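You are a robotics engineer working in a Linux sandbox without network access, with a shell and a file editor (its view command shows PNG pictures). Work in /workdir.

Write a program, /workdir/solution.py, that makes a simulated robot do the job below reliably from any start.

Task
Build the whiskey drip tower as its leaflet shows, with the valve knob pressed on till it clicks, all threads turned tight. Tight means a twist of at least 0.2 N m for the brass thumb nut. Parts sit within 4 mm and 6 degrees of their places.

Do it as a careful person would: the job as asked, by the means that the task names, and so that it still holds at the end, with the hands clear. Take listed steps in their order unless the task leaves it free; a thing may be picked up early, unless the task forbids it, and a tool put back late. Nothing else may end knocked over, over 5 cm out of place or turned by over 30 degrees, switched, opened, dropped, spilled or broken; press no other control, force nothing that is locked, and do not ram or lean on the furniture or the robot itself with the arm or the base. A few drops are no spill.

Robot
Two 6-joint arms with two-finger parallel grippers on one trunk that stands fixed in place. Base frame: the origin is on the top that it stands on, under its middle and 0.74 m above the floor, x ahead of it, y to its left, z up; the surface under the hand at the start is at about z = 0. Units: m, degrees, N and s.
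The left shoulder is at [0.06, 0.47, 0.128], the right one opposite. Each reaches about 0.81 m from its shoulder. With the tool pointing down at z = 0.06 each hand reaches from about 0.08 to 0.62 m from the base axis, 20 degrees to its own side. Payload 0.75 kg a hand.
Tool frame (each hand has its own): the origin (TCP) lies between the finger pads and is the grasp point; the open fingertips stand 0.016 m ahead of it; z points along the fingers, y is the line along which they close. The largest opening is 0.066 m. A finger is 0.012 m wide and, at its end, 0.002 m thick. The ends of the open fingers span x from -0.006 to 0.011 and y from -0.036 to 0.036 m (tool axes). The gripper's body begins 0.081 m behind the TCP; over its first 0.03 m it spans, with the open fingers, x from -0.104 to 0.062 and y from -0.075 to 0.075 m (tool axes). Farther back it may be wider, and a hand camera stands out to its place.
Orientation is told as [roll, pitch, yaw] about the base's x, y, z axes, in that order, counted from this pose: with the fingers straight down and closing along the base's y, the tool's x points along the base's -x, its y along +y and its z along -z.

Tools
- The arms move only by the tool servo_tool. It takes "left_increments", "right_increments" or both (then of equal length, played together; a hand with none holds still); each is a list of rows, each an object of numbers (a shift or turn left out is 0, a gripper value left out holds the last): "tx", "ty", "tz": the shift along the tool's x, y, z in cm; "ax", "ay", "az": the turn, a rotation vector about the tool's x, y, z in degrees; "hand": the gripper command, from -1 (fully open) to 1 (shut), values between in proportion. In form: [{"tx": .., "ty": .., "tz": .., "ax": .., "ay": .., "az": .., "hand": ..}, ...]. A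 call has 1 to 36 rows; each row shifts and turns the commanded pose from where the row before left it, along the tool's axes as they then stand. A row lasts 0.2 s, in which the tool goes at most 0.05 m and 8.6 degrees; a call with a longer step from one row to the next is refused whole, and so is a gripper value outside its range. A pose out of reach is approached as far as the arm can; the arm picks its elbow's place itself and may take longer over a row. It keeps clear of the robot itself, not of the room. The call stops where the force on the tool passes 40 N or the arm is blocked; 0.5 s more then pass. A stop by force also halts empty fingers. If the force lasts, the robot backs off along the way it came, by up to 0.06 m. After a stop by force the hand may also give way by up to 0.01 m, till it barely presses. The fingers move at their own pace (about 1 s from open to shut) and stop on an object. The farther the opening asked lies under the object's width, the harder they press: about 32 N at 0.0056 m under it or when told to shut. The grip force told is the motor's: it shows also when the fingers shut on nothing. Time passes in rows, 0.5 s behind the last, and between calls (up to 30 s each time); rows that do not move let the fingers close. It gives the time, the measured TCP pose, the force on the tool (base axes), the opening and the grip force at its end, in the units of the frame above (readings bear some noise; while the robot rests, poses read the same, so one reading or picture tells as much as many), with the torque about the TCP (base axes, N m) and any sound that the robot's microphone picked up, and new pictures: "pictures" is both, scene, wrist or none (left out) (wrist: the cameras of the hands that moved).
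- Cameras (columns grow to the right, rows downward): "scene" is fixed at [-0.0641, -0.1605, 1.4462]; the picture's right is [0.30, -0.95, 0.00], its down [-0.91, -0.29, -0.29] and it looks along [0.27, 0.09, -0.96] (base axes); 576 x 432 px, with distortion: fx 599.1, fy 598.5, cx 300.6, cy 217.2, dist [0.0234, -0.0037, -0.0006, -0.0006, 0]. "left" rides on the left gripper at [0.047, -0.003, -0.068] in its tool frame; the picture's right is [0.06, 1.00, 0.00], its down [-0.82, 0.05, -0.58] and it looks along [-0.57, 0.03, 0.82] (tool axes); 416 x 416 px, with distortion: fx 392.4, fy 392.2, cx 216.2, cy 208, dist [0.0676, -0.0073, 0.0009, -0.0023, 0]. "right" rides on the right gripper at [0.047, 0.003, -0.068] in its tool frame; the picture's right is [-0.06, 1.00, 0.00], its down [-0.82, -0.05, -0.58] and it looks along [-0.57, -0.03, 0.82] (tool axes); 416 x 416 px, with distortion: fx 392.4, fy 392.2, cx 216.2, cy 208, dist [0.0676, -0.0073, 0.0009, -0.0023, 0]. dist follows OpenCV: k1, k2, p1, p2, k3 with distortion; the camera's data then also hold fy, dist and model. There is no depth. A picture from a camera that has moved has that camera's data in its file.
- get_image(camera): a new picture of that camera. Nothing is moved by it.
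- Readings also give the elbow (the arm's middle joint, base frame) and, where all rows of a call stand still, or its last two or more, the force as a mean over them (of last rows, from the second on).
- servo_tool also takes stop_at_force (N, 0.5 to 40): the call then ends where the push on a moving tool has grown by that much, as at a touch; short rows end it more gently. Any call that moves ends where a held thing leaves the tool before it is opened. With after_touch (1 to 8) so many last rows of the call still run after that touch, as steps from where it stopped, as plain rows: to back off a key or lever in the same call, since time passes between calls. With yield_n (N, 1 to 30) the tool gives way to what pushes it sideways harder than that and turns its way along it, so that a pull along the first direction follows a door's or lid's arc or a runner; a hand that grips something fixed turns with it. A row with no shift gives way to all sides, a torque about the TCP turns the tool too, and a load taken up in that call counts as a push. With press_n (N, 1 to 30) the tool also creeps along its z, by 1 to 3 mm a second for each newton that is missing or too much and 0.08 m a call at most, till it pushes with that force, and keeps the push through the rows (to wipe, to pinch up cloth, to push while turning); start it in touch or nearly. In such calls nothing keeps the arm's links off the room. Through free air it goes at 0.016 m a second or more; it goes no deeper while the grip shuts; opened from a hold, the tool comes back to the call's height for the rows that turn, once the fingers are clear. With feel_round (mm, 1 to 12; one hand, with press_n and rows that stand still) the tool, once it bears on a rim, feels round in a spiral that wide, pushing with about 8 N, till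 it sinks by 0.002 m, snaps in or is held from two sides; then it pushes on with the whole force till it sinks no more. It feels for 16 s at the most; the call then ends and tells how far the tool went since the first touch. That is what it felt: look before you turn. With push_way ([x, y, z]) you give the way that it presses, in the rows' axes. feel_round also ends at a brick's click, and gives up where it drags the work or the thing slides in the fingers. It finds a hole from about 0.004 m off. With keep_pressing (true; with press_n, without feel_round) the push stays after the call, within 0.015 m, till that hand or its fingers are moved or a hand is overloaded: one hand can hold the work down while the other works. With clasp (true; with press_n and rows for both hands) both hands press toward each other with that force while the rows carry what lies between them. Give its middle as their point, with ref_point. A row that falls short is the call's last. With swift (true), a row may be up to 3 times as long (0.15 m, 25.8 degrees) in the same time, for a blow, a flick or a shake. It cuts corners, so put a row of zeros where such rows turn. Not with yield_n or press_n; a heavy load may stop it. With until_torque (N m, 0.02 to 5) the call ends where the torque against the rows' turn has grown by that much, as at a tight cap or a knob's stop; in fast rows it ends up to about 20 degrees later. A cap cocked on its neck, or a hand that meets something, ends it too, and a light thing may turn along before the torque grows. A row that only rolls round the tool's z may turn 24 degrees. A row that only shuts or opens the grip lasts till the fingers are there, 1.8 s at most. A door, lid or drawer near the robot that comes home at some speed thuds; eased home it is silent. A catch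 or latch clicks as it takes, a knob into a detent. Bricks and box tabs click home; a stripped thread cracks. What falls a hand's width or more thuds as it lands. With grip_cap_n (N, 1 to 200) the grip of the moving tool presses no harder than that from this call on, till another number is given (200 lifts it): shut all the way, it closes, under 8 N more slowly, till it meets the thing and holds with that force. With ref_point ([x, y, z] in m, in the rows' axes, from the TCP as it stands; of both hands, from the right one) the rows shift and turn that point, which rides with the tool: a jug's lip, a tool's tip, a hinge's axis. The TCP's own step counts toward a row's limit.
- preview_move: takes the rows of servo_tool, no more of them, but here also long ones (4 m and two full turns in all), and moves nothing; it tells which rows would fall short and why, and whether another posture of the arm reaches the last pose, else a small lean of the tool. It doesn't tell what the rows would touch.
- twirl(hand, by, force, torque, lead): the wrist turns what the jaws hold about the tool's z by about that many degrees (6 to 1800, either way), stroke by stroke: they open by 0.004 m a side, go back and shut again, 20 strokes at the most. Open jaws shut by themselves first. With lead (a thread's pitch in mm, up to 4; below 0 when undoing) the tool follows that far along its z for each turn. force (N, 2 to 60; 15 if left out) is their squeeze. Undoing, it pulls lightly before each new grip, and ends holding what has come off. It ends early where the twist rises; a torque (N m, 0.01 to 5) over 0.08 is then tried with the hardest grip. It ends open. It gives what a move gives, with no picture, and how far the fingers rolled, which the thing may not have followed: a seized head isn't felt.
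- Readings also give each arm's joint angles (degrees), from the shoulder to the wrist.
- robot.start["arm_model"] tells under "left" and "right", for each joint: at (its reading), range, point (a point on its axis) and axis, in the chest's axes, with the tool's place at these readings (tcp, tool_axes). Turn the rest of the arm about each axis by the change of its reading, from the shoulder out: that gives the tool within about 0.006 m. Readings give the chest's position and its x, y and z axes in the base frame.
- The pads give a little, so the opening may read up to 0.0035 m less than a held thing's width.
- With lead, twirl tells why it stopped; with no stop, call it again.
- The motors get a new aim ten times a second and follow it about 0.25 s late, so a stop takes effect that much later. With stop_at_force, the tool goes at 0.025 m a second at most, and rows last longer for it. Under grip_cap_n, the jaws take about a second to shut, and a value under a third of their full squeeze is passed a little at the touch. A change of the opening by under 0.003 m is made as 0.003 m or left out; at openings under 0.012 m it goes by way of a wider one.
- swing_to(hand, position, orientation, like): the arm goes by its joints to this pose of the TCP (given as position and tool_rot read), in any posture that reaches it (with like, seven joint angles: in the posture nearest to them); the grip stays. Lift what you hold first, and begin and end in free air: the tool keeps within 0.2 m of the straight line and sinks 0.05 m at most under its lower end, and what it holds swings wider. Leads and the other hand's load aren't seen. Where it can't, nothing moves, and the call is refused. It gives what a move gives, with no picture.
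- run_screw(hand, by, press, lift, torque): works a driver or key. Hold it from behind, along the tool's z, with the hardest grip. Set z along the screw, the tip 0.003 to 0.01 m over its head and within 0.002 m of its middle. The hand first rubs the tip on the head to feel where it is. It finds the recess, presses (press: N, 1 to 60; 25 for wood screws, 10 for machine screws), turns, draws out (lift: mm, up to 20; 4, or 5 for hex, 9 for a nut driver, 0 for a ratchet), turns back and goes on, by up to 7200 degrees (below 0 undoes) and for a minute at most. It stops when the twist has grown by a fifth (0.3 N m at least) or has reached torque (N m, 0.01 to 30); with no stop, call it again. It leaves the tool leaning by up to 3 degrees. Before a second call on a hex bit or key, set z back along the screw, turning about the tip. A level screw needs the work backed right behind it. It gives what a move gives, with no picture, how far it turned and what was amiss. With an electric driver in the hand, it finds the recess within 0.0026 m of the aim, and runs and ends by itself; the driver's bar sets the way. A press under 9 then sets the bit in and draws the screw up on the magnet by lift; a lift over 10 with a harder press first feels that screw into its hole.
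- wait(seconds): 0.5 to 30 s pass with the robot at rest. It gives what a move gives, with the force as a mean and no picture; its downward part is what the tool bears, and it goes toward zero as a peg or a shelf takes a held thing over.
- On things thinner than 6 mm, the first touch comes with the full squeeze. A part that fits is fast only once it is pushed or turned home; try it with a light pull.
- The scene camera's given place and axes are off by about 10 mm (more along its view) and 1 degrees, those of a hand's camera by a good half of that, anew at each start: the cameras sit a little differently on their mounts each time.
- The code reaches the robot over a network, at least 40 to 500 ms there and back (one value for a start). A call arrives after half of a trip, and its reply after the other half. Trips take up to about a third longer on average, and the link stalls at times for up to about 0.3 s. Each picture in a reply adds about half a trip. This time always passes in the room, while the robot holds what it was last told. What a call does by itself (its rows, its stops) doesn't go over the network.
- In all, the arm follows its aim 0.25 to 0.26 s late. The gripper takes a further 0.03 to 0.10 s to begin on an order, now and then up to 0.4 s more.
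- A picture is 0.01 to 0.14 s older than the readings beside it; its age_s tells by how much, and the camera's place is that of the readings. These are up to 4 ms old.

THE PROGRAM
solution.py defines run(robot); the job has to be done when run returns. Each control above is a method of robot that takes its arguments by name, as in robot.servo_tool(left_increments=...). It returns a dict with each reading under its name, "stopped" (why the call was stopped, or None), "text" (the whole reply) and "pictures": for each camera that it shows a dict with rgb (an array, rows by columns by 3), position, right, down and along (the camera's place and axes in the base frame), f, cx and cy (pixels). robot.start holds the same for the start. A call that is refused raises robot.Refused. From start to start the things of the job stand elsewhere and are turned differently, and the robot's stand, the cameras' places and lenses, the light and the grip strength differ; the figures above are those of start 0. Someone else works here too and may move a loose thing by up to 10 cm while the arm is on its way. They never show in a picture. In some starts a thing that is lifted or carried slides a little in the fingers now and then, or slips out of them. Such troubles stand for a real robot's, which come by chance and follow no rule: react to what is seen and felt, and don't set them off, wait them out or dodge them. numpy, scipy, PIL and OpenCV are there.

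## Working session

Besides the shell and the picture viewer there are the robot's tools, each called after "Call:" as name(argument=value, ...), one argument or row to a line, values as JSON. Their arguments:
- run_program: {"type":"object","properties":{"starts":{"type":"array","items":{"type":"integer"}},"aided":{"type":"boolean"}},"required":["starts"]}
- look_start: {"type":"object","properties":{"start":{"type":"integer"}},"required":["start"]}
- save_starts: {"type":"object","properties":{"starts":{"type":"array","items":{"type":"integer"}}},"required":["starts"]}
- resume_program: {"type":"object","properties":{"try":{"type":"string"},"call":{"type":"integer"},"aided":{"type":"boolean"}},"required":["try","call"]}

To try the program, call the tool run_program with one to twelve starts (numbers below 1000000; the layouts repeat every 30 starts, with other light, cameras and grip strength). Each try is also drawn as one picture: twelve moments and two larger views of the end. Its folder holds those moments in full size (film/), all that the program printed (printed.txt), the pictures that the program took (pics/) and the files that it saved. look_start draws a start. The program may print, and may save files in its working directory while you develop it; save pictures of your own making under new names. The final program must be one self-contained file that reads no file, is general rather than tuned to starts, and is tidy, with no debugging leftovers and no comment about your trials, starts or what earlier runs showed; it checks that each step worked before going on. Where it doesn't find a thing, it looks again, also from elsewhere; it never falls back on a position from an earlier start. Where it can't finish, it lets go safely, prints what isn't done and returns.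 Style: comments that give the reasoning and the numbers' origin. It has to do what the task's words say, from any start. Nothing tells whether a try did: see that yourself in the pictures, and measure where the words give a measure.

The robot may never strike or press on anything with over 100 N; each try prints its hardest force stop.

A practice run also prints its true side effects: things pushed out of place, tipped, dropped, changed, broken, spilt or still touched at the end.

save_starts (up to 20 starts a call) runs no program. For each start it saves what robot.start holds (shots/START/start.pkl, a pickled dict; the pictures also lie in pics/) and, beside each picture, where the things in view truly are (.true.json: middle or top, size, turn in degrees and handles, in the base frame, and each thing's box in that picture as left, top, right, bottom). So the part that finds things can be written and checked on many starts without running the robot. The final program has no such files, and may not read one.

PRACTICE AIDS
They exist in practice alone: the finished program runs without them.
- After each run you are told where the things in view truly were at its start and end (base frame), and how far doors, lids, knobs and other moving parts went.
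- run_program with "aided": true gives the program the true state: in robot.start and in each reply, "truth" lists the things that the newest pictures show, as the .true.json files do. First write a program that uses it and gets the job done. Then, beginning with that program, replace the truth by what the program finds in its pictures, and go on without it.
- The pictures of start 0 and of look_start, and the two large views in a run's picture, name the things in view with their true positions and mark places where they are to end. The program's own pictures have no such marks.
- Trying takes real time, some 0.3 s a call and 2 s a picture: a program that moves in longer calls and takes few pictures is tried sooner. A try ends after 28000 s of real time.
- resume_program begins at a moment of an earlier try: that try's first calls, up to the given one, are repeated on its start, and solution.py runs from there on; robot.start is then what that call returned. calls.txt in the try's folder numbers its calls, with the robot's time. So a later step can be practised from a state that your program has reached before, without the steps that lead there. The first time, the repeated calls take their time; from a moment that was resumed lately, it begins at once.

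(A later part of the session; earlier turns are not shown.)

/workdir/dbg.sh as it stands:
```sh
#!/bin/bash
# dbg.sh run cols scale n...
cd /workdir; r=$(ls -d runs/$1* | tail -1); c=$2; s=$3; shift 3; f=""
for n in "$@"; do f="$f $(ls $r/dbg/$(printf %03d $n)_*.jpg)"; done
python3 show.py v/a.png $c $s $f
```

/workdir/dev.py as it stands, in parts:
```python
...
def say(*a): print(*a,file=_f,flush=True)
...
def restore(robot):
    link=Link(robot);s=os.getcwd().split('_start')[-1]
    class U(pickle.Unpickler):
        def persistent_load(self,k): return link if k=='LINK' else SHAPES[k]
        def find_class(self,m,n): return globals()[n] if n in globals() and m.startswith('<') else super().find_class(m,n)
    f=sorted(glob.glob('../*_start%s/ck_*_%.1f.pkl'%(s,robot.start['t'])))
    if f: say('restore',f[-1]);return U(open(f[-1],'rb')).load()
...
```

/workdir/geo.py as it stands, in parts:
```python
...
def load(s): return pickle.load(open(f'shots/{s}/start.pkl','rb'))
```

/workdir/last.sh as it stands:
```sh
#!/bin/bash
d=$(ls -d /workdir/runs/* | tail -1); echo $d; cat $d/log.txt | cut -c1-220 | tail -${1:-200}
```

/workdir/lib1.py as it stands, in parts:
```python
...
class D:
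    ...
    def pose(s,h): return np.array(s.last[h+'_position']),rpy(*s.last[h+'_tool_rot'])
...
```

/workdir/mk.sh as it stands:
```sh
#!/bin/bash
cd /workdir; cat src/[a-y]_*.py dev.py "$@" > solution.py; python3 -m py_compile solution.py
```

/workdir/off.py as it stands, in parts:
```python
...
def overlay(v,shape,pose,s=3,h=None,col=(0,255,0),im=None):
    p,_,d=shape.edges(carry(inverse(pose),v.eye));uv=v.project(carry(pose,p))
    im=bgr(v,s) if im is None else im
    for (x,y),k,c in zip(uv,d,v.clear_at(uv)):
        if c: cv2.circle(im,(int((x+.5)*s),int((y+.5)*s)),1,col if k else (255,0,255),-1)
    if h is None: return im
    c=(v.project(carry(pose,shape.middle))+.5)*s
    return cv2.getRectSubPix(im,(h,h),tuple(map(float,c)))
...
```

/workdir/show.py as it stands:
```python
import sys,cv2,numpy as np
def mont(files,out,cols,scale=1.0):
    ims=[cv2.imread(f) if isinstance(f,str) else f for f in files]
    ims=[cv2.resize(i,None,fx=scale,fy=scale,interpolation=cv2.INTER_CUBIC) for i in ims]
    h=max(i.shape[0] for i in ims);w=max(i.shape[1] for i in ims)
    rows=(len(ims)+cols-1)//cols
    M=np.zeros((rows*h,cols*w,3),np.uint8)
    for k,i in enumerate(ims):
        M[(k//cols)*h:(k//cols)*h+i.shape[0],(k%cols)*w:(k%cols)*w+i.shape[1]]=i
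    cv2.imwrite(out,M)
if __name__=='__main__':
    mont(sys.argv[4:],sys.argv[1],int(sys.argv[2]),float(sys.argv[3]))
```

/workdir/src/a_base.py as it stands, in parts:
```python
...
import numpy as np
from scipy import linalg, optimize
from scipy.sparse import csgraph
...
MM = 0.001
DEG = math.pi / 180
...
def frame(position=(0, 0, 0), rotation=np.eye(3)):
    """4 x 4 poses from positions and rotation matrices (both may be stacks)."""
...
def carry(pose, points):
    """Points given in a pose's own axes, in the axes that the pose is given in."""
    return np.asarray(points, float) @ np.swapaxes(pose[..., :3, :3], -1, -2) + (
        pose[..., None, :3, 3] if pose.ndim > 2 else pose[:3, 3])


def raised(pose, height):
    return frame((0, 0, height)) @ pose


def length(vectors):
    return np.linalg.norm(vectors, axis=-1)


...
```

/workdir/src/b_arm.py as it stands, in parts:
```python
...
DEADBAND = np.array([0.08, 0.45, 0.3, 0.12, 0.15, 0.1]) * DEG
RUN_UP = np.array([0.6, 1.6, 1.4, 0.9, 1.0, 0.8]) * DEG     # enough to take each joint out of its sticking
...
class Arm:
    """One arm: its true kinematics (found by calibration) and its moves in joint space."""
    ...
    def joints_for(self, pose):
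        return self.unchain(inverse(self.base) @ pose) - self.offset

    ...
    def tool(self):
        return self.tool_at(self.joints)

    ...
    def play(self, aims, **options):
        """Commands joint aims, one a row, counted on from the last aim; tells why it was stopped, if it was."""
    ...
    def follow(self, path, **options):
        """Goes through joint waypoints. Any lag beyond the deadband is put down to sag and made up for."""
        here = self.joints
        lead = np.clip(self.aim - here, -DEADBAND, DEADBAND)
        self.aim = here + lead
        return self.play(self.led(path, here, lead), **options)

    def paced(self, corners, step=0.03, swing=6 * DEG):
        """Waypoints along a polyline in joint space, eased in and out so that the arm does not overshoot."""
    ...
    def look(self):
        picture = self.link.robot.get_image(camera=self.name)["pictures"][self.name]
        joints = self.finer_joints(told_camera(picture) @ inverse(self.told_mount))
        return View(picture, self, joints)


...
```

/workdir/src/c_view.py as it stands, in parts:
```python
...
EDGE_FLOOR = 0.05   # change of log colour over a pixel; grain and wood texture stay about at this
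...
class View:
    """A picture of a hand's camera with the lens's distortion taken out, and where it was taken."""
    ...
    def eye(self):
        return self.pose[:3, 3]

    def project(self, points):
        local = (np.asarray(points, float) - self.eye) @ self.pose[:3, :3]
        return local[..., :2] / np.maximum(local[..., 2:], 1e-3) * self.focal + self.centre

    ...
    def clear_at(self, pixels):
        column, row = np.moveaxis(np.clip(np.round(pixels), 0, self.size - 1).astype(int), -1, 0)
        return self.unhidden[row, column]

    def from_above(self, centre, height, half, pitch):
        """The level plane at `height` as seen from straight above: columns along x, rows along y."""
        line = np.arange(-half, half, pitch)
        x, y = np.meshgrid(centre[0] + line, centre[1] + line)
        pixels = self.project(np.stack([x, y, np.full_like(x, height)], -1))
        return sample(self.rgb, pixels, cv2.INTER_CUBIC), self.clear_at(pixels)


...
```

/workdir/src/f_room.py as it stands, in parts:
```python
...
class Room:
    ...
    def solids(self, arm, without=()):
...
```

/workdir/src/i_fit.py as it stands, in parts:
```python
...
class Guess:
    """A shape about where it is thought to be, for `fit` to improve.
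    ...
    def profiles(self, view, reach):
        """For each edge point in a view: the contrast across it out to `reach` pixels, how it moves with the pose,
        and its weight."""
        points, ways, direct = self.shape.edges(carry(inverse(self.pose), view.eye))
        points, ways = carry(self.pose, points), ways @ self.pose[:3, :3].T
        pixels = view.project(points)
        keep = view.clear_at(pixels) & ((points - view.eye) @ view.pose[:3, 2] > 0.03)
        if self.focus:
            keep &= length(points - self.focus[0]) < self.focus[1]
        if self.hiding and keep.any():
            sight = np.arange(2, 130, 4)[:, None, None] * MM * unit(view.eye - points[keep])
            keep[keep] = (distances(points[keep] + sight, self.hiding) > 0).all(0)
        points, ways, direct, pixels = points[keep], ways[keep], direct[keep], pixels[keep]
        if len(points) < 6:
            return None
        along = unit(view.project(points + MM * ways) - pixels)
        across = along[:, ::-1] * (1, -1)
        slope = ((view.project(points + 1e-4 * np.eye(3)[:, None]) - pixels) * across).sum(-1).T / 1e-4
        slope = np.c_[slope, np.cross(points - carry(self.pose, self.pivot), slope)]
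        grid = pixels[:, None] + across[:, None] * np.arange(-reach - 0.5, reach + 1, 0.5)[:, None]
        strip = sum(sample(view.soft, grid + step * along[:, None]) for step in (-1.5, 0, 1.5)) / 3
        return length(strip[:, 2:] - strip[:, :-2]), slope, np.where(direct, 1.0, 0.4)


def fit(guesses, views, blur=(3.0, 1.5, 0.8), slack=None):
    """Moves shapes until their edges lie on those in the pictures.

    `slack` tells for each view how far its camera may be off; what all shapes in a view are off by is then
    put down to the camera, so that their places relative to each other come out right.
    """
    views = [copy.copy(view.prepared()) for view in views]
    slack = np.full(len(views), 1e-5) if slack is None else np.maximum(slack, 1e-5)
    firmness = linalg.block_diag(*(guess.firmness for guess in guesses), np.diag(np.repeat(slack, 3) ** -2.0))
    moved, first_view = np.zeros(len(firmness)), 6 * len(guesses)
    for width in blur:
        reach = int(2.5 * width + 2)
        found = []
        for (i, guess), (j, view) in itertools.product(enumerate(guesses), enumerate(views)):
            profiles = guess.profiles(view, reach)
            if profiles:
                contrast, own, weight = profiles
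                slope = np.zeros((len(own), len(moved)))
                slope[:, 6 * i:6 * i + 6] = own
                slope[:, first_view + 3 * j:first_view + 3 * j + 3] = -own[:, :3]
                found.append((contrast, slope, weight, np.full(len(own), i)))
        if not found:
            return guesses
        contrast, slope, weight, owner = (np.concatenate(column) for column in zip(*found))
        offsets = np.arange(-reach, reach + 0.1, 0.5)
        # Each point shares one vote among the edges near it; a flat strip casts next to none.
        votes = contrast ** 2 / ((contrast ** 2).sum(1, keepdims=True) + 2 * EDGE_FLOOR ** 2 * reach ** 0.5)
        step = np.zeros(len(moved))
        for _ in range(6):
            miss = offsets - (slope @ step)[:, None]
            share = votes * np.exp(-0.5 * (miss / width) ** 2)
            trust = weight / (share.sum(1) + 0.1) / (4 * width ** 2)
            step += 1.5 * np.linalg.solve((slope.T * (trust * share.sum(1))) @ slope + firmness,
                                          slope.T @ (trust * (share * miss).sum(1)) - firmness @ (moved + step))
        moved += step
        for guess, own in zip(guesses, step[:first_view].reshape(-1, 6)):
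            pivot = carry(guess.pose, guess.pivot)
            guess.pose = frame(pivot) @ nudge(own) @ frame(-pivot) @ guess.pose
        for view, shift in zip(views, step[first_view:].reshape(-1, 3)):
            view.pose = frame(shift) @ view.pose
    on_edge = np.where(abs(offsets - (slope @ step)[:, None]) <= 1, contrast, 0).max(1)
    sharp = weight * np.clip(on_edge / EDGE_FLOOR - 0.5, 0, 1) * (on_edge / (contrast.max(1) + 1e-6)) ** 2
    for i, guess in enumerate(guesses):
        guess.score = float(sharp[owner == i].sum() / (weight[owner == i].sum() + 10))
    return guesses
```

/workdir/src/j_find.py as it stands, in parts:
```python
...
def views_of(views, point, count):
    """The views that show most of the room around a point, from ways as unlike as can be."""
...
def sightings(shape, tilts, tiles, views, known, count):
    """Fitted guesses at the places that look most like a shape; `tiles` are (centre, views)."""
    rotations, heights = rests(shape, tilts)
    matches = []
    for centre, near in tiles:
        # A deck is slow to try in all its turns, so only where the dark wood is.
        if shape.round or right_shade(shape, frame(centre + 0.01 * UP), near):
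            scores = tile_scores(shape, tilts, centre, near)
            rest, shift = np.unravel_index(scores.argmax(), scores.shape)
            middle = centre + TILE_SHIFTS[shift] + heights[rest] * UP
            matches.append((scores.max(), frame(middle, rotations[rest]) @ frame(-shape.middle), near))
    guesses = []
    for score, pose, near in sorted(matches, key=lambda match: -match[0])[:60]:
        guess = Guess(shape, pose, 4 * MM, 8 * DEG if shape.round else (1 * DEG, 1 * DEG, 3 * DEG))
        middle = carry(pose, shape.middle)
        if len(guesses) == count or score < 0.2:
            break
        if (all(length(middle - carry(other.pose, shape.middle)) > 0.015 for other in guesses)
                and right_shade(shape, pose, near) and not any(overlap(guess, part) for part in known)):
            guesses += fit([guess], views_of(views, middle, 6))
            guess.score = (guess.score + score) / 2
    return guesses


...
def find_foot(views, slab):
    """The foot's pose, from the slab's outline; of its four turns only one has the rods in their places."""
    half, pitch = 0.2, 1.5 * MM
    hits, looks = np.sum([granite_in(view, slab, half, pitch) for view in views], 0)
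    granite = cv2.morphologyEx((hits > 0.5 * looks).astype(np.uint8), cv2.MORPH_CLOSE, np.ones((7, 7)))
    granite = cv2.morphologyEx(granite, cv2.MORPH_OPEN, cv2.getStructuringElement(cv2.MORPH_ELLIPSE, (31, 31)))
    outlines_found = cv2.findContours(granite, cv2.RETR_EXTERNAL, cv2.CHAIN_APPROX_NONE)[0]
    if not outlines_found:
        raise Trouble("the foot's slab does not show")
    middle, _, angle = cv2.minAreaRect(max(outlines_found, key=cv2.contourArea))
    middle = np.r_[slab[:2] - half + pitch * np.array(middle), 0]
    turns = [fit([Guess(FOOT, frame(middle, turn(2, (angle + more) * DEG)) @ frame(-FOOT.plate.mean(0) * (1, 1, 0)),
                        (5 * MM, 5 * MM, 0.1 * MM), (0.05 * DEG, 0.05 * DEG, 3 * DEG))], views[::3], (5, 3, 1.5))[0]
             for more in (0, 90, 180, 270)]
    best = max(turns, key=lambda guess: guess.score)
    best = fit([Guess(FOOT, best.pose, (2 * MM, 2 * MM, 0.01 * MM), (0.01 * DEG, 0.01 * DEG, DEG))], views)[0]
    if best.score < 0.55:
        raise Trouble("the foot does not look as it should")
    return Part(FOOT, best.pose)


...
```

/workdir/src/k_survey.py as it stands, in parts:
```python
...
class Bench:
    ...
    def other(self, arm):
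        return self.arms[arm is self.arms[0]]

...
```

View /workdir/start0/pics/000_scene.png

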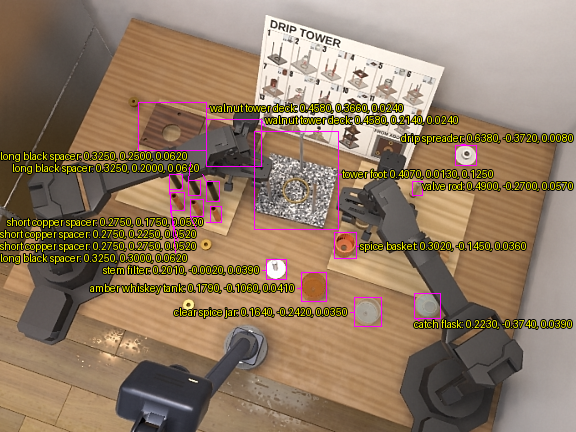

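```bash
cd /workdir && cat e9.py; cat runs/018_start7/log.txt | cut -c1-200 | tail -40; cat runs/016_start7/log.txt | cut -c1-200; tail -5 runs/016_start7/calls.txt | cut -c1-300; ls -la runs/016_start7 | head -30
```

```text
def run1(robot):
    b,x=restore(robot);arm=x['arm'];rng=np.random.default_rng(0)
    goal=raised(arm.tool,.03);arm.glide(goal)
    def rep(tag):
        told=np.delete(b.link.reading[arm.name+'_joint angles'],2);p=arm.read_pose()
        e=inverse(ref)@p
        say(tag,(p[:3,3]-ref[:3,3])/MM,rotation_vector(e[:3,:3])/DEG,'told',told-ref_t,'ik-told',arm.unchain(p)/DEG-told)
    ref=arm.read_pose();ref_t=np.delete(b.link.reading[arm.name+'_joint angles'],2)
    end,start=arm.joints_for(np.array([goal,raised(goal,.014)]));sense=np.where(end>start,1,-1)
    first=start-sense*np.maximum(RUN_UP-abs(end-start),0);R=np.array([first,first]+[first+(end-first)*(k+1)/6 for k in range(6)])
    for i in range(10): arm.play(R+sense*DEADBAND);rep('ramp')
    for i in range(4): b.link.call('wait',seconds=1);rep('wait')
    for i in range(5): arm.play([arm.aim]);rep('zero')
    for i in range(6): arm.play([arm.aim+(end-start)/14]);rep('1mm')
    say(b.link.reading['text'])
ramp [ 2.2 -2.  -6.5] [-0.2  -0.75 -0.63] told [ 0.1  0.9 -0.5 -0.2  0.4  0.6] ik-told [-0.02  0.17 -0.28 -0.13  0.17  0.12]
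ramp [ 3.5 -1.2 -6.1] [-0.23 -0.57 -0.42] told [-0.1  1.  -0.6 -0.1  0.4  0.2] ik-told [-0.05  0.14 -0.28  0.05  0.18  0.13]
ramp [ 3.  -0.7 -5.6] [ 0.01 -0.48 -0.29] told [-0.1  0.7 -0.1 -0.2  0.1  0.1] ik-told [ 0.01 -0.02 -0.07  0.01  0.03  0.02]
ramp [ 3.2 -1.  -5.1] [-0.05 -0.66 -0.49] told [ 0.   1.1 -1.1 -0.3  0.7  0.6] ik-told [-0.07  0.02 -0.02 -0.04  0.01  0.06]
ramp [ 3.1 -1.7 -5.6] [ 0.01 -0.68 -0.3 ] told [ 0.   1.2 -1.1 -0.4  0.6  0.5] ik-told [ 0.03 -0.06  0.05 -0.05 -0.03  0.01]
wait [ 3.3 -1.2 -5.7] [ 0.01 -0.68 -0.3 ] told [-0.1  1.  -0.8 -0.4  0.5  0.3] ik-told [ 0.07  0.06 -0.1  -0.    0.04  0.12]
wait [ 3.3 -1.2 -5.6] [ 0.01 -0.68 -0.3 ] told [-0.1  1.  -0.8 -0.4  0.5  0.3] ik-told [ 0.07  0.08 -0.15 -0.01  0.07  0.14]
wait [ 3.3 -1.2 -5.6] [ 0.01 -0.68 -0.3 ] told [-0.1  1.  -0.8 -0.4  0.5  0.3] ik-told [ 0.07  0.08 -0.15 -0.01  0.07  0.14]
wait [ 3.3 -1.2 -5.6] [ 0.01 -0.68 -0.3 ] told [-0.1  1.  -0.8 -0.4  0.5  0.3] ik-told [ 0.07  0.08 -0.15 -0.01  0.07  0.14]
zero [ 3.3 -1.2 -5.6] [ 0.01 -0.68 -0.3 ] told [-0.1  1.  -0.8 -0.4  0.5  0.3] ik-told [ 0.07  0.08 -0.15 -0.01  0.07  0.14]
zero [ 3.3 -1.2 -5.6] [ 0.01 -0.68 -0.3 ] told [-0.1  1.  -0.8 -0.4  0.5  0.3] ik-told [ 0.07  0.08 -0.15 -0.01  0.07  0.14]
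zero [ 3.3 -1.2 -5.6] [ 0.01 -0.68 -0.3 ] told [-0.1  1.  -0.8 -0.4  0.5  0.3] ik-told [ 0.07  0.08 -0.15 -0.01  0.07  0.14]
zero [ 3.3 -1.2 -5.6] [ 0.01 -0.68 -0.3 ] told [-0.1  1.  -0.8 -0.4  0.5  0.3] ik-told [ 0.07  0.08 -0.15 -0.01  0.07  0.14]
zero [ 3.2 -1.2 -5.6] [ 0.01 -0.68 -0.3 ] told [-0.1  1.  -0.8 -0.4  0.5  0.3] ik-told [ 0.07  0.05 -0.1  -0.01  0.05  0.13]
1mm [ 3.5 -1.2 -7.5] [-0.01 -0.67 -0.37] told [-0.1  0.9 -0.2 -0.3  0.2  0.1] ik-told [ 0.04 -0.05  0.03  0.01 -0.07  0.05]
1mm [ 2.9 -0.7 -8.1] [-0.09 -0.68 -0.3 ] told [-0.1  0.5  0.6 -0.2 -0.2 -0.2] ik-told [ 0.02  0.06 -0.15  0.03  0.14  0.07]
1mm [ 2.6  0.2 -9.2] [-0.01 -0.67 -0.37] told [-0.1  0.2  1.4 -0.1 -0.5 -0.5] ik-told [-0.02 -0.14  0.1  -0.02 -0.05  0.08]
1mm [ 2.5  0.6 -9.7] [ 0.07 -0.67 -0.43] told [-0.1 -0.1  1.8 -0.1 -0.7 -0.6] ik-told [-0.03 -0.09  0.21 -0.04 -0.12  0.1 ]
1mm [  3.2   0.3 -11.3] [-0.01 -0.67 -0.37] told [-0.1 -0.1  2.2  0.  -1.  -0.8] ik-told [-0.08 -0.   -0.   -0.01  0.04  0.02]
1mm [  2.5   0.6 -13. ] [-0.01 -0.67 -0.37] told [-0.2 -0.6  3.3  0.1 -1.5 -1.2] ik-told [ 0.05  0.04 -0.   -0.02 -0.    0.05]
t: 485.9
left_position: [0.4194, 0.0188, 0.3607]
left_tool_rot: [4.7, 50.9, 100.0]
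left_wrist_force: [7.6, -6.0, 3.7]
left_moment: [0.12, 0.02, -0.05]
left_grip_width: 0.0144
left_grip_force: 33.0
left_joint angles: [40.3, 24.4, 0.0, 44.1, 35.4, 74.0, 139.9]
left_elbow: [0.1959, 0.355, 0.376]
right_position: [0.3666, 0.0193, 0.2741]
right_tool_rot: [45.3, -22.1, -36.2]
right_wrist_force: [-0.7, -2.3, -1.7]
right_moment: [-0.08, -0.02, -0.04]
right_grip_width: 0.0372
right_grip_force: 0.1
right_joint angles: [66.1, 16.9, 0.0, 71.9, -31.6, 51.3, 103.9]
right_elbow: [0.1182, -0.3382, 0.3979]
left joints allow a turn about the tool's z of: [310.0, -30.0]
chest position: [0.0001, 0.0, 0.128]
chest axes: [[1.0, 0.0, 0.0], [0.0, 1.0, 0.0], [0.0, 0.0, 1.0]]
STEP 0 catch flask right -64 fall 0 at [ 256.08 -188.95    8.18]
   refit catch flask [ 2.13  0.49 -1.26] z 6.9 tilt 0.8 score 0.40
      [1]
   refit catch flask [ 0.06 -0.35  0.21] z 7.1 tilt 0.7 score 0.42
      [2]
      arrive [-0.92  1.28 -0.65] [ 0.06  0.27 -0.44  0.38  0.1  -0.22]
      arrive [ 0.49  0.98 -0.25] [-0.12  0.08 -0.15 -0.06 -0.16 -0.17]
      arrive [-0.   -0.02 -0.13] [ 0.07  0.06  0.12 -0.23  0.02  0.06]
      go_on [ 0.6   0.01 -0.29] F [-0.9  0.8  2.2] 
   gripped 28.5 33.2 [0.12 0.3  1.7 ]
   in hand [ 0.47 -0.37 -2.5 ] [ 0.27  0.1  -0.56] score 0.26
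      [3]
      arrive [ 0.84 -1.21  0.98] [-0.17 -0.14  0.06 -0.07  0.12 -0.16]
      arrive [-0.85  0.98 -0.12] [ 0.09  0.23 -0.33 -0.03  0.32 -0.01]
      arrive [-0.04  0.19 -0.01] [ 0.   -0.03  0.21  0.39 -0.13 -0.12]
   measure: load-entry [ 1.44  1.35 13.24] tilt [-1.5 -1. ] seat moved [-0.2 -0.4 -1.1] scores 0.46 0.63 2 yaw -150.06
      [4]
      arrive [ 0.09 -0.73  0.77] [-0.02 -0.25  0.13 -0.27 -0.11 -0.05]
      arrive [ 0.71 -0.44 -0.8 ] [-0.12  0.2  -0.11  0.08  0.19 -0.09]
      arrive [0.1  0.66 0.08] [ 0.03  0.16 -0.26  0.    0.14 -0.15]
      arrive [ 0.11 -0.53 -0.51] [-0.05 -0.01  0.13  0.05 -0.02 -0.12]
      arrive [-0.9   0.26  0.28] [ 0.07  0.04 -0.18 -0.24  0.23  0.39]
   measure: load-entry [ 1.34 -0.45  6.38] tilt [0.17 0.17] seat moved [-0.3  -0.37 -0.58] scores 0.43 0.62 2 yaw -150.53
      [5]
      arrive [ 0.12 -0.41  1.75] [-0.04 -0.3   0.27  0.21 -0.12 -0.01]
      arrive [ 0.51 -0.62  0.05] [-0.1   0.07 -0.2  -0.26  0.23 -0.25]
      arrive [-0.38 -0.21 -0.25] [ 0.   -0.05  0.19  0.12 -0.05 -0.08]
      arrive [-0.09  0.68  0.04] [ 0.07  0.06 -0.18 -0.11 -0.02  0.09]
      arrive [ 0.12 -0.41  0.34] [-0.03 -0.1   0.07 -0.07 -0.03  0.05]
== keep hover0 336.9 cpu 7
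      go_on [-0.23 -0.81 -1.  ] F [0.8 0.2 1.8] 
      go_on [-0.43 -1.11 -3.01] F [-0.1 -1.6  4.4] 
== keep done0 350.2 cpu 7
STEP 1 short copper spacer left 50 fall 0 at [214.38 176.75   7.97]
   refit short copper spacer [-0.12 -0.52 -0.96] z 7.0 tilt 0.2 score 0.79
      [6]
   refit short copper spacer [0.26 0.28 0.09] z 7.1 tilt 0.1 score 0.83
      [7]
      arrive [ 2.46 -1.49  1.48] [-0.51 -0.42 -0.04 -0.19 -0.66 -0.23]
      arrive [ 0.   -1.54  0.84] [ 0.02  0.51 -0.71  0.09  0.69 -0.16]
      arrive [ 0.35  1.04 -0.21] [-0.03 -0.4   0.52 -0.18 -0.48  0.15]
      arrive [-0.38 -0.07 -0.37] [ 0.13  0.25 -0.1  -0.05  0.25  0.14]
      go_on [-0.24 -0.2   0.4 ] F [-0.2 -0.8  0.9] 
   gripped 14.399999999999999 32.9 [ 0.42  0.07 -1.29]
   in hand [0.19 0.91 0.41] [-0.28 -0.03 -0.34] score 0.76
      [8]
      arrive [-4.25  4.27 11.97] [-0.11 -1.26 -0.05  0.12  0.57 -0.07]
      arrive [-0.04  0.67  0.82] [-0.13 -0.35  0.59  0.39 -0.41 -0.36]
   measure: load-entry [ 0.26  0.36 12.11] tilt [-0.13 -0.24] seat moved [-0.24 -0.4  -0.72] scores 0.81 0.68 2 yaw -9.91
      [9]
      arrive [0.15 0.42 0.27] [ 0.03  0.27 -0.72 -0.42  0.66  0.49]
      arrive [-0.68 -0.62  1.46] [ 0.04  0.07 -0.31  0.15  0.16 -0.05]
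      arrive [ 0.2  -0.15 -0.43] [-0.05 -0.04  0.24  0.22 -0.21 -0.37]
   measure: load-entry [-1.66  0.89  4.95] tilt [ 0.1 -0.2] seat moved [ 1.41 -0.3   0.62] scores 0.81 0.55 2 yaw -9.72
      [10]
      arrive [ 1.15 -0.12  0.7 ] [-0.08  0.18 -0.36  0.02  0.04  0.13]
      arrive [0.54 1.19 0.9 ] [-0.19  0.05 -0.25  0.16  0.35 -0.22]
      arrive [-0.73 -1.29 -0.77] [ 0.24  0.11 -0.12 -0.32 -0.03  0.19]
      arrive [0.73 0.58 0.1 ] [-0.2   0.11 -0.12  0.37  0.18 -0.16]
      arrive [-0.25  0.1   0.81] [-0.01  0.03 -0.19  0.03  0.17  0.05]
== keep hover1 437.1 cpu 9
      go_on [ 1.37 -0.56 -2.45] F [ 6.1 -4.6  3.6] 
      go_on [ 0.81  0.3  -1.04] F [ 5.2 -4.8  3.4] 
      go_on [ 0.74  0.66 -1.12] F [ 3.7 -3.9  2.3] 
      go_on [ 1.05  0.52 -1.69] F [ 3.9 -3.1  1.8] 
      go_on [ 1.02  0.58 -8.15] F [-0.8  0.8  2.9] 
Traceback (most recent call last):
  File "solution.py", line 1567, in run
    try: run1(robot)
         ~~~~^^^^^^^
  File "solution.py", line 1608, in run1
    for k in range(2): do(b,k)
                       ~~^^^^^
  File "solution.py", line 1601, in do
    if m[2]<-.004: raise Trouble('blocked')
                   ^^^^^^^^^^^^^^^^^^^^^^^^
<run_path>.Trouble: blocked

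197 438.4 s servo_tool
198 439.8 s servo_tool
199 441.1 s servo_tool
200 442.9 s servo_tool
201 444.7 s servo_tool
total 1484
drwxr-xr-x  5 agent agent    4096 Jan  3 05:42 .
drwxr-xr-x 26 agent agent    4096 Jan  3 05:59 ..
-rw-r--r--  1 agent agent    4394 Jan  1  1970 calls.txt
-rw-r--r--  1 agent agent    9375 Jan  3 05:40 ck_done0_350.2.pkl
-rw-r--r--  1 agent agent    9836 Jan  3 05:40 ck_hover0_336.9.pkl
-rw-r--r--  1 agent agent   10069 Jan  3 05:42 ck_hover1_437.1.pkl
drwxr-xr-x  2 agent agent    4096 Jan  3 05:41 dbg
drwxr-xr-x  2 agent agent    4096 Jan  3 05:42 film
-rw-r--r--  1 agent agent 1357775 Jan  1  1970 film.png
-rw-r--r--  1 agent agent    4251 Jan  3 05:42 log.txt
drwxr-xr-x  2 agent agent    4096 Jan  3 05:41 pics
-rw-r--r--  1 agent agent       0 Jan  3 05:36 printed.txt
-rw-r--r--  1 agent agent   85100 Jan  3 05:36 solution.py
```

```bash
cd /workdir && cat > e9.py <<'EOF'
def run1(robot):
    b,x=restore(robot);arm=x['arm'];o=b.other(arm)
    goal=raised(arm.tool,.005)
    end,start=arm.joints_for(np.array([goal,raised(goal,.014)]));sense=np.where(end>start,1,-1)
    first=start-sense*np.maximum(RUN_UP-abs(end-start),0);R=np.array([first,first]+[first+(end-first)*(k+1)/6 for k in range(6)])
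    arm.follow(arm.paced([first]));ref=None
    for i in range(12):
        arm.play(R+sense*DEADBAND);v=o.look()
        P=carry(arm.tool@arm.hold,(0,0,.004));g=cv2.cvtColor(v.rgb,cv2.COLOR_RGB2GRAY).astype(np.float32)
        if ref is None: ref=(v.project(P),g,v);cv2.imwrite('ref.png',v.rgb[...,::-1])
        c=tuple(map(float,ref[0]));W=np.eye(2,3,dtype=np.float32);W[:,2]=np.array(c)-25
        _,W=cv2.findTransformECC(cv2.getRectSubPix(ref[1],(51,51),c),g,W,cv2.MOTION_TRANSLATION)
        k=length(P-v.eye)/v.focal[0]/MM
        say('told',(ref[2].project(P)-ref[0])*k,'seen',(W[:,2]+25-c)*k,'obs',(v.eye-ref[2].eye)/MM)
EOF
./mk.sh e9.py
```

```text
(no output)
```

Call:
resume_program(
  try="016_start7",
  call=196,
)

```text
start 7: the program ran to its end; ended at 478 s after 25 calls; force stops 0; side effects: to low1 is still touched; picture: runs/019_start7/film.png
truly, at the start (base frame, m): tower foot middle [0.369, 0.011, 0.125], turned -87.0 degrees; catch flask middle [0.259, -0.189, 0.042], turned 158.0 degrees; short copper spacer middle [0.218, 0.176, 0.052], turned -94.0 degrees; long black spacer middle [0.27, 0.198, 0.062], turned -94.0 degrees; short copper spacer middle [0.221, 0.226, 0.052], turned -94.0 degrees; long black spacer middle [0.273, 0.248, 0.062], turned -94.0 degrees; short copper spacer middle [0.225, 0.276, 0.052], turned -94.0 degrees; long black spacer middle [0.277, 0.298, 0.062], turned -94.0 degrees; walnut tower deck middle [0.413, 0.354, 0.024], turned -94.0 degrees; walnut tower deck middle [0.403, 0.203, 0.024], turned -94.0 degrees; clear spice jar middle [0.518, -0.324, 0.043], turned -97.0 degrees; stem filter middle [0.349, -0.131, 0.047], turned 177.0 degrees; spice basket middle [0.533, -0.407,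 0.036], turned -26.0 degrees; drip spreader middle [0.109, -0.337, 0.008], turned -162.0 degrees; amber whiskey tank middle [0.226, -0.011, 0.041], turned -83.0 degrees; valve rod middle [0.49, -0.27, 0.057], turned -90.0 degrees
truly, at the end (base frame, m): tower foot middle [0.369, 0.011, 0.125], turned -87.0 degrees; catch flask middle [0.364, 0.011, 0.052], turned -81.0 degrees; short copper spacer middle [0.42, 0.014, 0.309], turned 169.0 degrees; long black spacer middle [0.27, 0.198, 0.062], turned -94.0 degrees; short copper spacer middle [0.221, 0.226, 0.052], turned -94.0 degrees; long black spacer middle [0.273, 0.248, 0.062], turned -94.0 degrees; short copper spacer middle [0.225, 0.276, 0.052], turned -94.0 degrees; long black spacer middle [0.277, 0.298, 0.062], turned -94.0 degrees; walnut tower deck middle [0.413, 0.354, 0.024], turned -94.0 degrees; walnut tower deck middle [0.403, 0.203, 0.024], turned -94.0 degrees; clear spice jar middle [0.518, -0.324, 0.043], turned -97.0 degrees; stem filter middle [0.349, -0.131, 0.047], turned 177.0 degrees; spice basket middle [0.533, -0.407, 0.036], turned -26.0 degrees; drip spreader middle [0.109, -0.337, 0.008], turned -162.0 degrees; amber whiskey tank middle [0.226, -0.011, 0.041], turned -83.0 degrees; valve rod middle [0.49, -0.27, 0.057], turned -90.0 degrees
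```

```bash
cd /workdir && ./last.sh
```

```text
/workdir/runs/019_start7
restore ../016_start7/ck_hover1_437.1.pkl
told [0. 0.] seen [-0.01  0.01] obs [0. 0. 0.]
told [ 1.34 -0.81] seen [ 0.84 -0.79] obs [ 0.  0. -0.]
told [0.65 0.13] seen [ 0.53 -0.01] obs [ 0.  0. -0.]
told [1.33 0.09] seen [ 0.93 -0.  ] obs [ 0.  0. -0.]
told [ 0.28 -0.6 ] seen [-0.04 -0.46] obs [0. 0. 0.]
told [1.35 0.4 ] seen [ 0.56 -0.06] obs [0. 0. 0.]
told [1.12 0.48] seen [0.86 0.59] obs [ 0.  0. -0.]
told [ 0.19 -0.45] seen [-0.04 -0.31] obs [0.  0.  0.1]
told [0.23 0.  ] seen [ 0.01 -0.09] obs [0.  0.  0.1]
told [-0.38  0.33] seen [-0.69  0.3 ] obs [0.  0.  0.1]
told [-0.59 -0.46] seen [-0.67 -0.88] obs [0.  0.  0.1]
told [2.13 0.82] seen [1.64 0.9 ] obs [0.  0.  0.1]
```

```bash
cd /workdir && python3 - <<'EOF'
import re
p='src/i_fit.py';s=open(p).read()
s=s.replace('''        keep = view.clear_at(pixels) & ((points - view.eye) @ view.pose[:3, 2] > 0.03)
''','''        keep = view.shows(points)
''')
s=s.replace('''def fit(guesses, views, blur=(3.0, 1.5, 0.8), slack=None):''','''def best_shifts(contrast, slope, weight, firmness, firsts):
    """Tries whole grids of shifts, three numbers at a time, so that a fit does not settle on the nearest wrong edge."""
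    peaks = np.where(contrast >= ndimage.maximum_filter1d(contrast, 5, axis=1), contrast, 0) ** 2
    merit = np.log(0.08 + ndimage.gaussian_filter1d(peaks / (peaks + 4 * EDGE_FLOOR ** 2), 2.4, axis=1)).astype(np.float32)
    merit[:, [0, -1]] = merit.mean(1, keepdims=True)
    grid = np.array(list(itertools.product(np.linspace(-2.4, 2.4, 11), repeat=3)))
    grid = grid[length(grid) < 2.7]
    step = np.zeros(len(firmness))
    for first in firsts:
        own = slice(first, first + 3)
        tries = grid @ np.linalg.cholesky(np.linalg.inv(firmness[own, own])).T
        rows = np.flatnonzero(slope[:, own].any(1))
        step[own] = 0
        if len(rows) and abs(tries).max() > 0.5 * MM:
            columns = np.round(2 * (slope[rows] @ step + tries @ slope[rows, own].T)).astype(int) + merit.shape[1] // 2
            gain = merit[rows, np.clip(columns, 0, merit.shape[1] - 1)] @ weight[rows]
            step[own] = tries[np.argmax(gain - length(grid) ** 2)]
    return step


def fit(guesses, views, blur=(0, 2.0, 1.2, 0.8), slack=None):''')
s=s.replace('''    `slack` tells''','''    The edges are blurred by each of `blur` in turn (pixels; 0 stands for a search over the whole range).
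    `slack` tells''')
s=s.replace('''        reach = int(2.5 * width + 2)
''','''        reach = int(2.5 * width + 2) if width else 24
''')
s=s.replace('''        step = np.zeros(len(moved))
        for _ in range(6):
''','''        step = np.zeros(len(moved))
        if not width:
            step = best_shifts(contrast, slope, weight, firmness,
                               [*range(first_view, len(moved), 3), *range(0, first_view, 6)] * 2)
        for _ in range(6 if width else 0):
''')
s=s.replace('''        guess.score = float(sharp[owner == i].sum() / (weight[owner == i].sum() + 10))
''','''        guess.score = float(sharp[owner == i].sum() / (weight[owner == i].sum() + 10))
    fit.views = views #D
''')
open(p,'w').write(s)
p='src/a_base.py';s=open(p).read()
s=s.replace('from scipy import linalg, optimize','from scipy import linalg, ndimage, optimize');open(p,'w').write(s)
p='src/c_view.py';s=open(p).read()
s=s.replace('''    def from_above(''','''    def shows(self, points):
        """Which points are in the picture. The camera lies between the pads, so they hide nothing else that does."""
        pixels = self.project(points)
        framed = ((pixels > 4) & (pixels < self.size - 5)).all(-1) & ((points - self.eye) @ self.pose[:3, 2] > 0.03)
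        gripped = abs((points - self.tool[:3, 3]) @ self.tool[:3, 1]) < self.opening / 2 + 1.5 * MM
        return framed & (self.clear_at(pixels) | gripped)

    def from_above(''');open(p,'w').write(s)
p='src/j_find.py';s=open(p).read()
s=s.replace("guesses += fit([guess], views_of(views, middle, 6))","guesses += fit([guess], views_of(views, middle, 6), (3, 1.5, 0.8))")
s=s.replace("(0.01 * DEG, 0.01 * DEG, DEG))], views)[0]","(0.01 * DEG, 0.01 * DEG, DEG))], views,\n               (3, 1.5, 0.8))[0]")
open(p,'w').write(s)
EOF
cat >> off.py <<'EOF'
SHAPES={s.name:s for s in list(globals().values()) if isinstance(s,Shape)}
def load_shot(run,n):
    D,G=pickle.load(open(glob.glob('runs/%s*'%run)[-1]+'/dbg/%03d.pkl'%n,'rb'));V=[]
    for d in D:
        a=Arm.__new__(Arm);a.name=d['name'];a.offset,a.base,a.mount=d['cal'];v=View.__new__(View);v.__dict__.update(d);v.arm=a;V.append(v)
    return V,[(SHAPES[n],p) for n,p in G]
EOF
cat > t14.py <<'EOF'
from off import *
rng=np.random.default_rng(0)
for n in (9,10):
  V,G=load_shot('016',n);pt=carry(G[1][1],(0,.055,.25))
  for blur in ((3,1.5,.8),(0,2,1.2,.8)):
    R=[];t=time.time()
    for k in range(12):
        h=Guess(G[0][0],frame(rng.normal(size=3)*.8*MM)@G[0][1],1.5*MM,2*DEG)
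        g=Guess(G[1][0],frame(rng.normal(size=3)*(1.5,1.5,.7)*MM)@G[1][1],(2*MM,2*MM,1*MM),.2*DEG,hiding=G[0][0].solids(G[0][1]),focus=(pt,.045))
        fit([h,g],V,blur,slack=[0,2*MM]);r=fit.views[1].pose[:3,:3]
        R.append(np.r_[(h.pose[:3,3]-carry(g.pose,(0,.055,.25)))@r/MM,h.score,g.score])
    R=np.array(R);print(n,blur,np.median(R,0),R.std(0),R[:,0],'%.2f'%((time.time()-t)/12))
EOF
python3 t14.py; ./dbg.sh 016 1 1 9 10
```

```text
9 (3, 1.5, 0.8) [ 8.25  8.06 -3.34  0.82  0.69] [0.09 0.05 1.25 0.03 0.01] [8.2  8.28 8.27 8.16 8.26 8.17 8.1  8.48 8.26 8.23 8.25 8.31] 0.04
9 (0, 2, 1.2, 0.8) [ 8.21  8.04 -3.22  0.82  0.68] [0.07 0.05 0.95 0.   0.01] [8.25 8.31 8.1  8.2  8.22 8.25 8.2  8.13 8.33 8.26 8.11 8.17] 0.06
10 (3, 1.5, 0.8) [ 3.08  1.16 -3.73  0.81  0.54] [1.   0.76 1.43 0.01 0.08] [2.42 3.52 4.73 3.52 2.37 4.74 2.48 5.05 2.64 3.79 2.38 2.37] 0.04
10 (0, 2, 1.2, 0.8) [ 3.29  1.95 -3.02  0.8   0.57] [0.95 0.99 1.96 0.01 0.06] [2.44 3.26 2.3  3.33 4.65 2.8  4.64 4.71 4.73 4.72 3.19 2.62] 0.06
```

View /workdir/v/a.png

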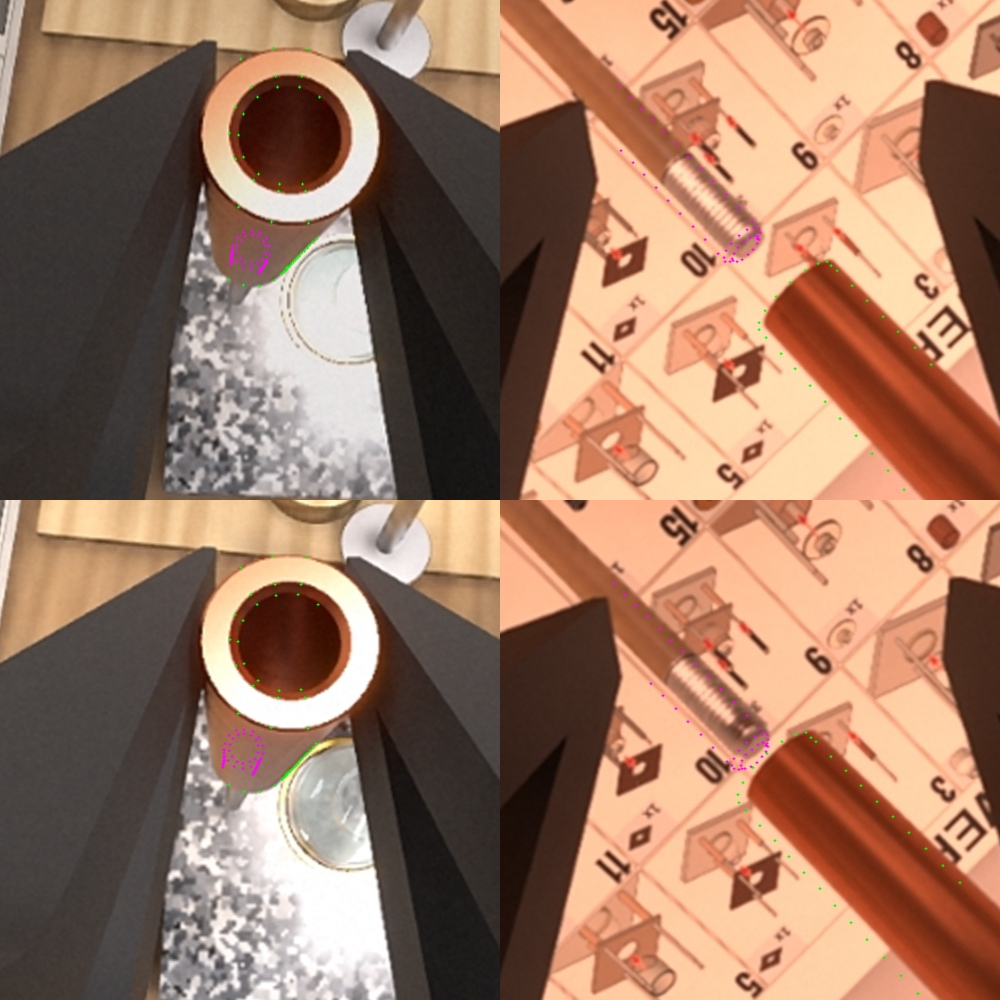

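```bash
cd /workdir && cat > t14.py <<'EOF'
from off import *
rng=np.random.default_rng(0);ims=[]
V,G=load_shot('016',10);pt=carry(G[1][1],(0,.055,.25))
for k in range(8):
        h=Guess(G[0][0],frame(rng.normal(size=3)*.8*MM)@G[0][1],1.5*MM,2*DEG)
        g=Guess(G[1][0],frame(rng.normal(size=3)*(1.5,1.5,.7)*MM)@G[1][1],(2*MM,2*MM,1*MM),.2*DEG,hiding=G[0][0].solids(G[0][1]),focus=(pt,.045))
        fit([h,g],V,slack=[0,2*MM]);v=fit.views[1];r=v.pose[:3,:3]
        print((h.pose[:3,3]-carry(g.pose,(0,.055,.25)))@r/MM,h.score,g.score,[None if p is None else len(p[0]) for p in [g.profiles(x,3) for x in fit.views]],(v.eye-V[1].eye)/MM)
        im=overlay(v,g.shape,g.pose,3,im=overlay(v,h.shape,h.pose,3),col=(255,0,0));ims.append(cv2.getRectSubPix(im,(400,400),tuple(map(float,v.project(pt-(0,0,.015))*3))))
cv2.imwrite('v/a.png',np.vstack([np.hstack(ims[:4]),np.hstack(ims[4:])]))
EOF
python3 t14.py
```

```text
[ 2.42  1.13 -4.24] 0.8043042647487185 0.5804721565754776 [None, 43] [-2.08 -1.38 -0.22]
[ 4.7   3.45 -1.23] 0.7962109880236314 0.658603780534543 [None, 45] [-2.22 -1.33  0.33]
[ 4.69  3.45 -1.94] 0.8046920546088043 0.6537862367497194 [None, 45] [-2.22 -1.36  0.25]
[ 4.61  3.39 -3.92] 0.7789869984051904 0.6226153510534289 [None, 45] [-1.96 -1.32  0.63]
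[ 4.68  3.44 -1.49] 0.7985543516186734 0.6513450977445948 [None, 45] [-2.21 -1.33  0.38]
[ 2.32  1.03 -5.21] 0.8032278615145334 0.624100431799141 [9, 42] [-2.08 -1.37 -0.21]
[ 1.37  0.01 -4.86] 0.80555179584979 0.7233624820140582 [14, 32] [-2.04 -1.42 -0.37]
[ 3.58  1.82 -1.45] 0.7115160817102147 0.5337039194723776 [None, 46] [-2.14 -0.33  0.99]
```

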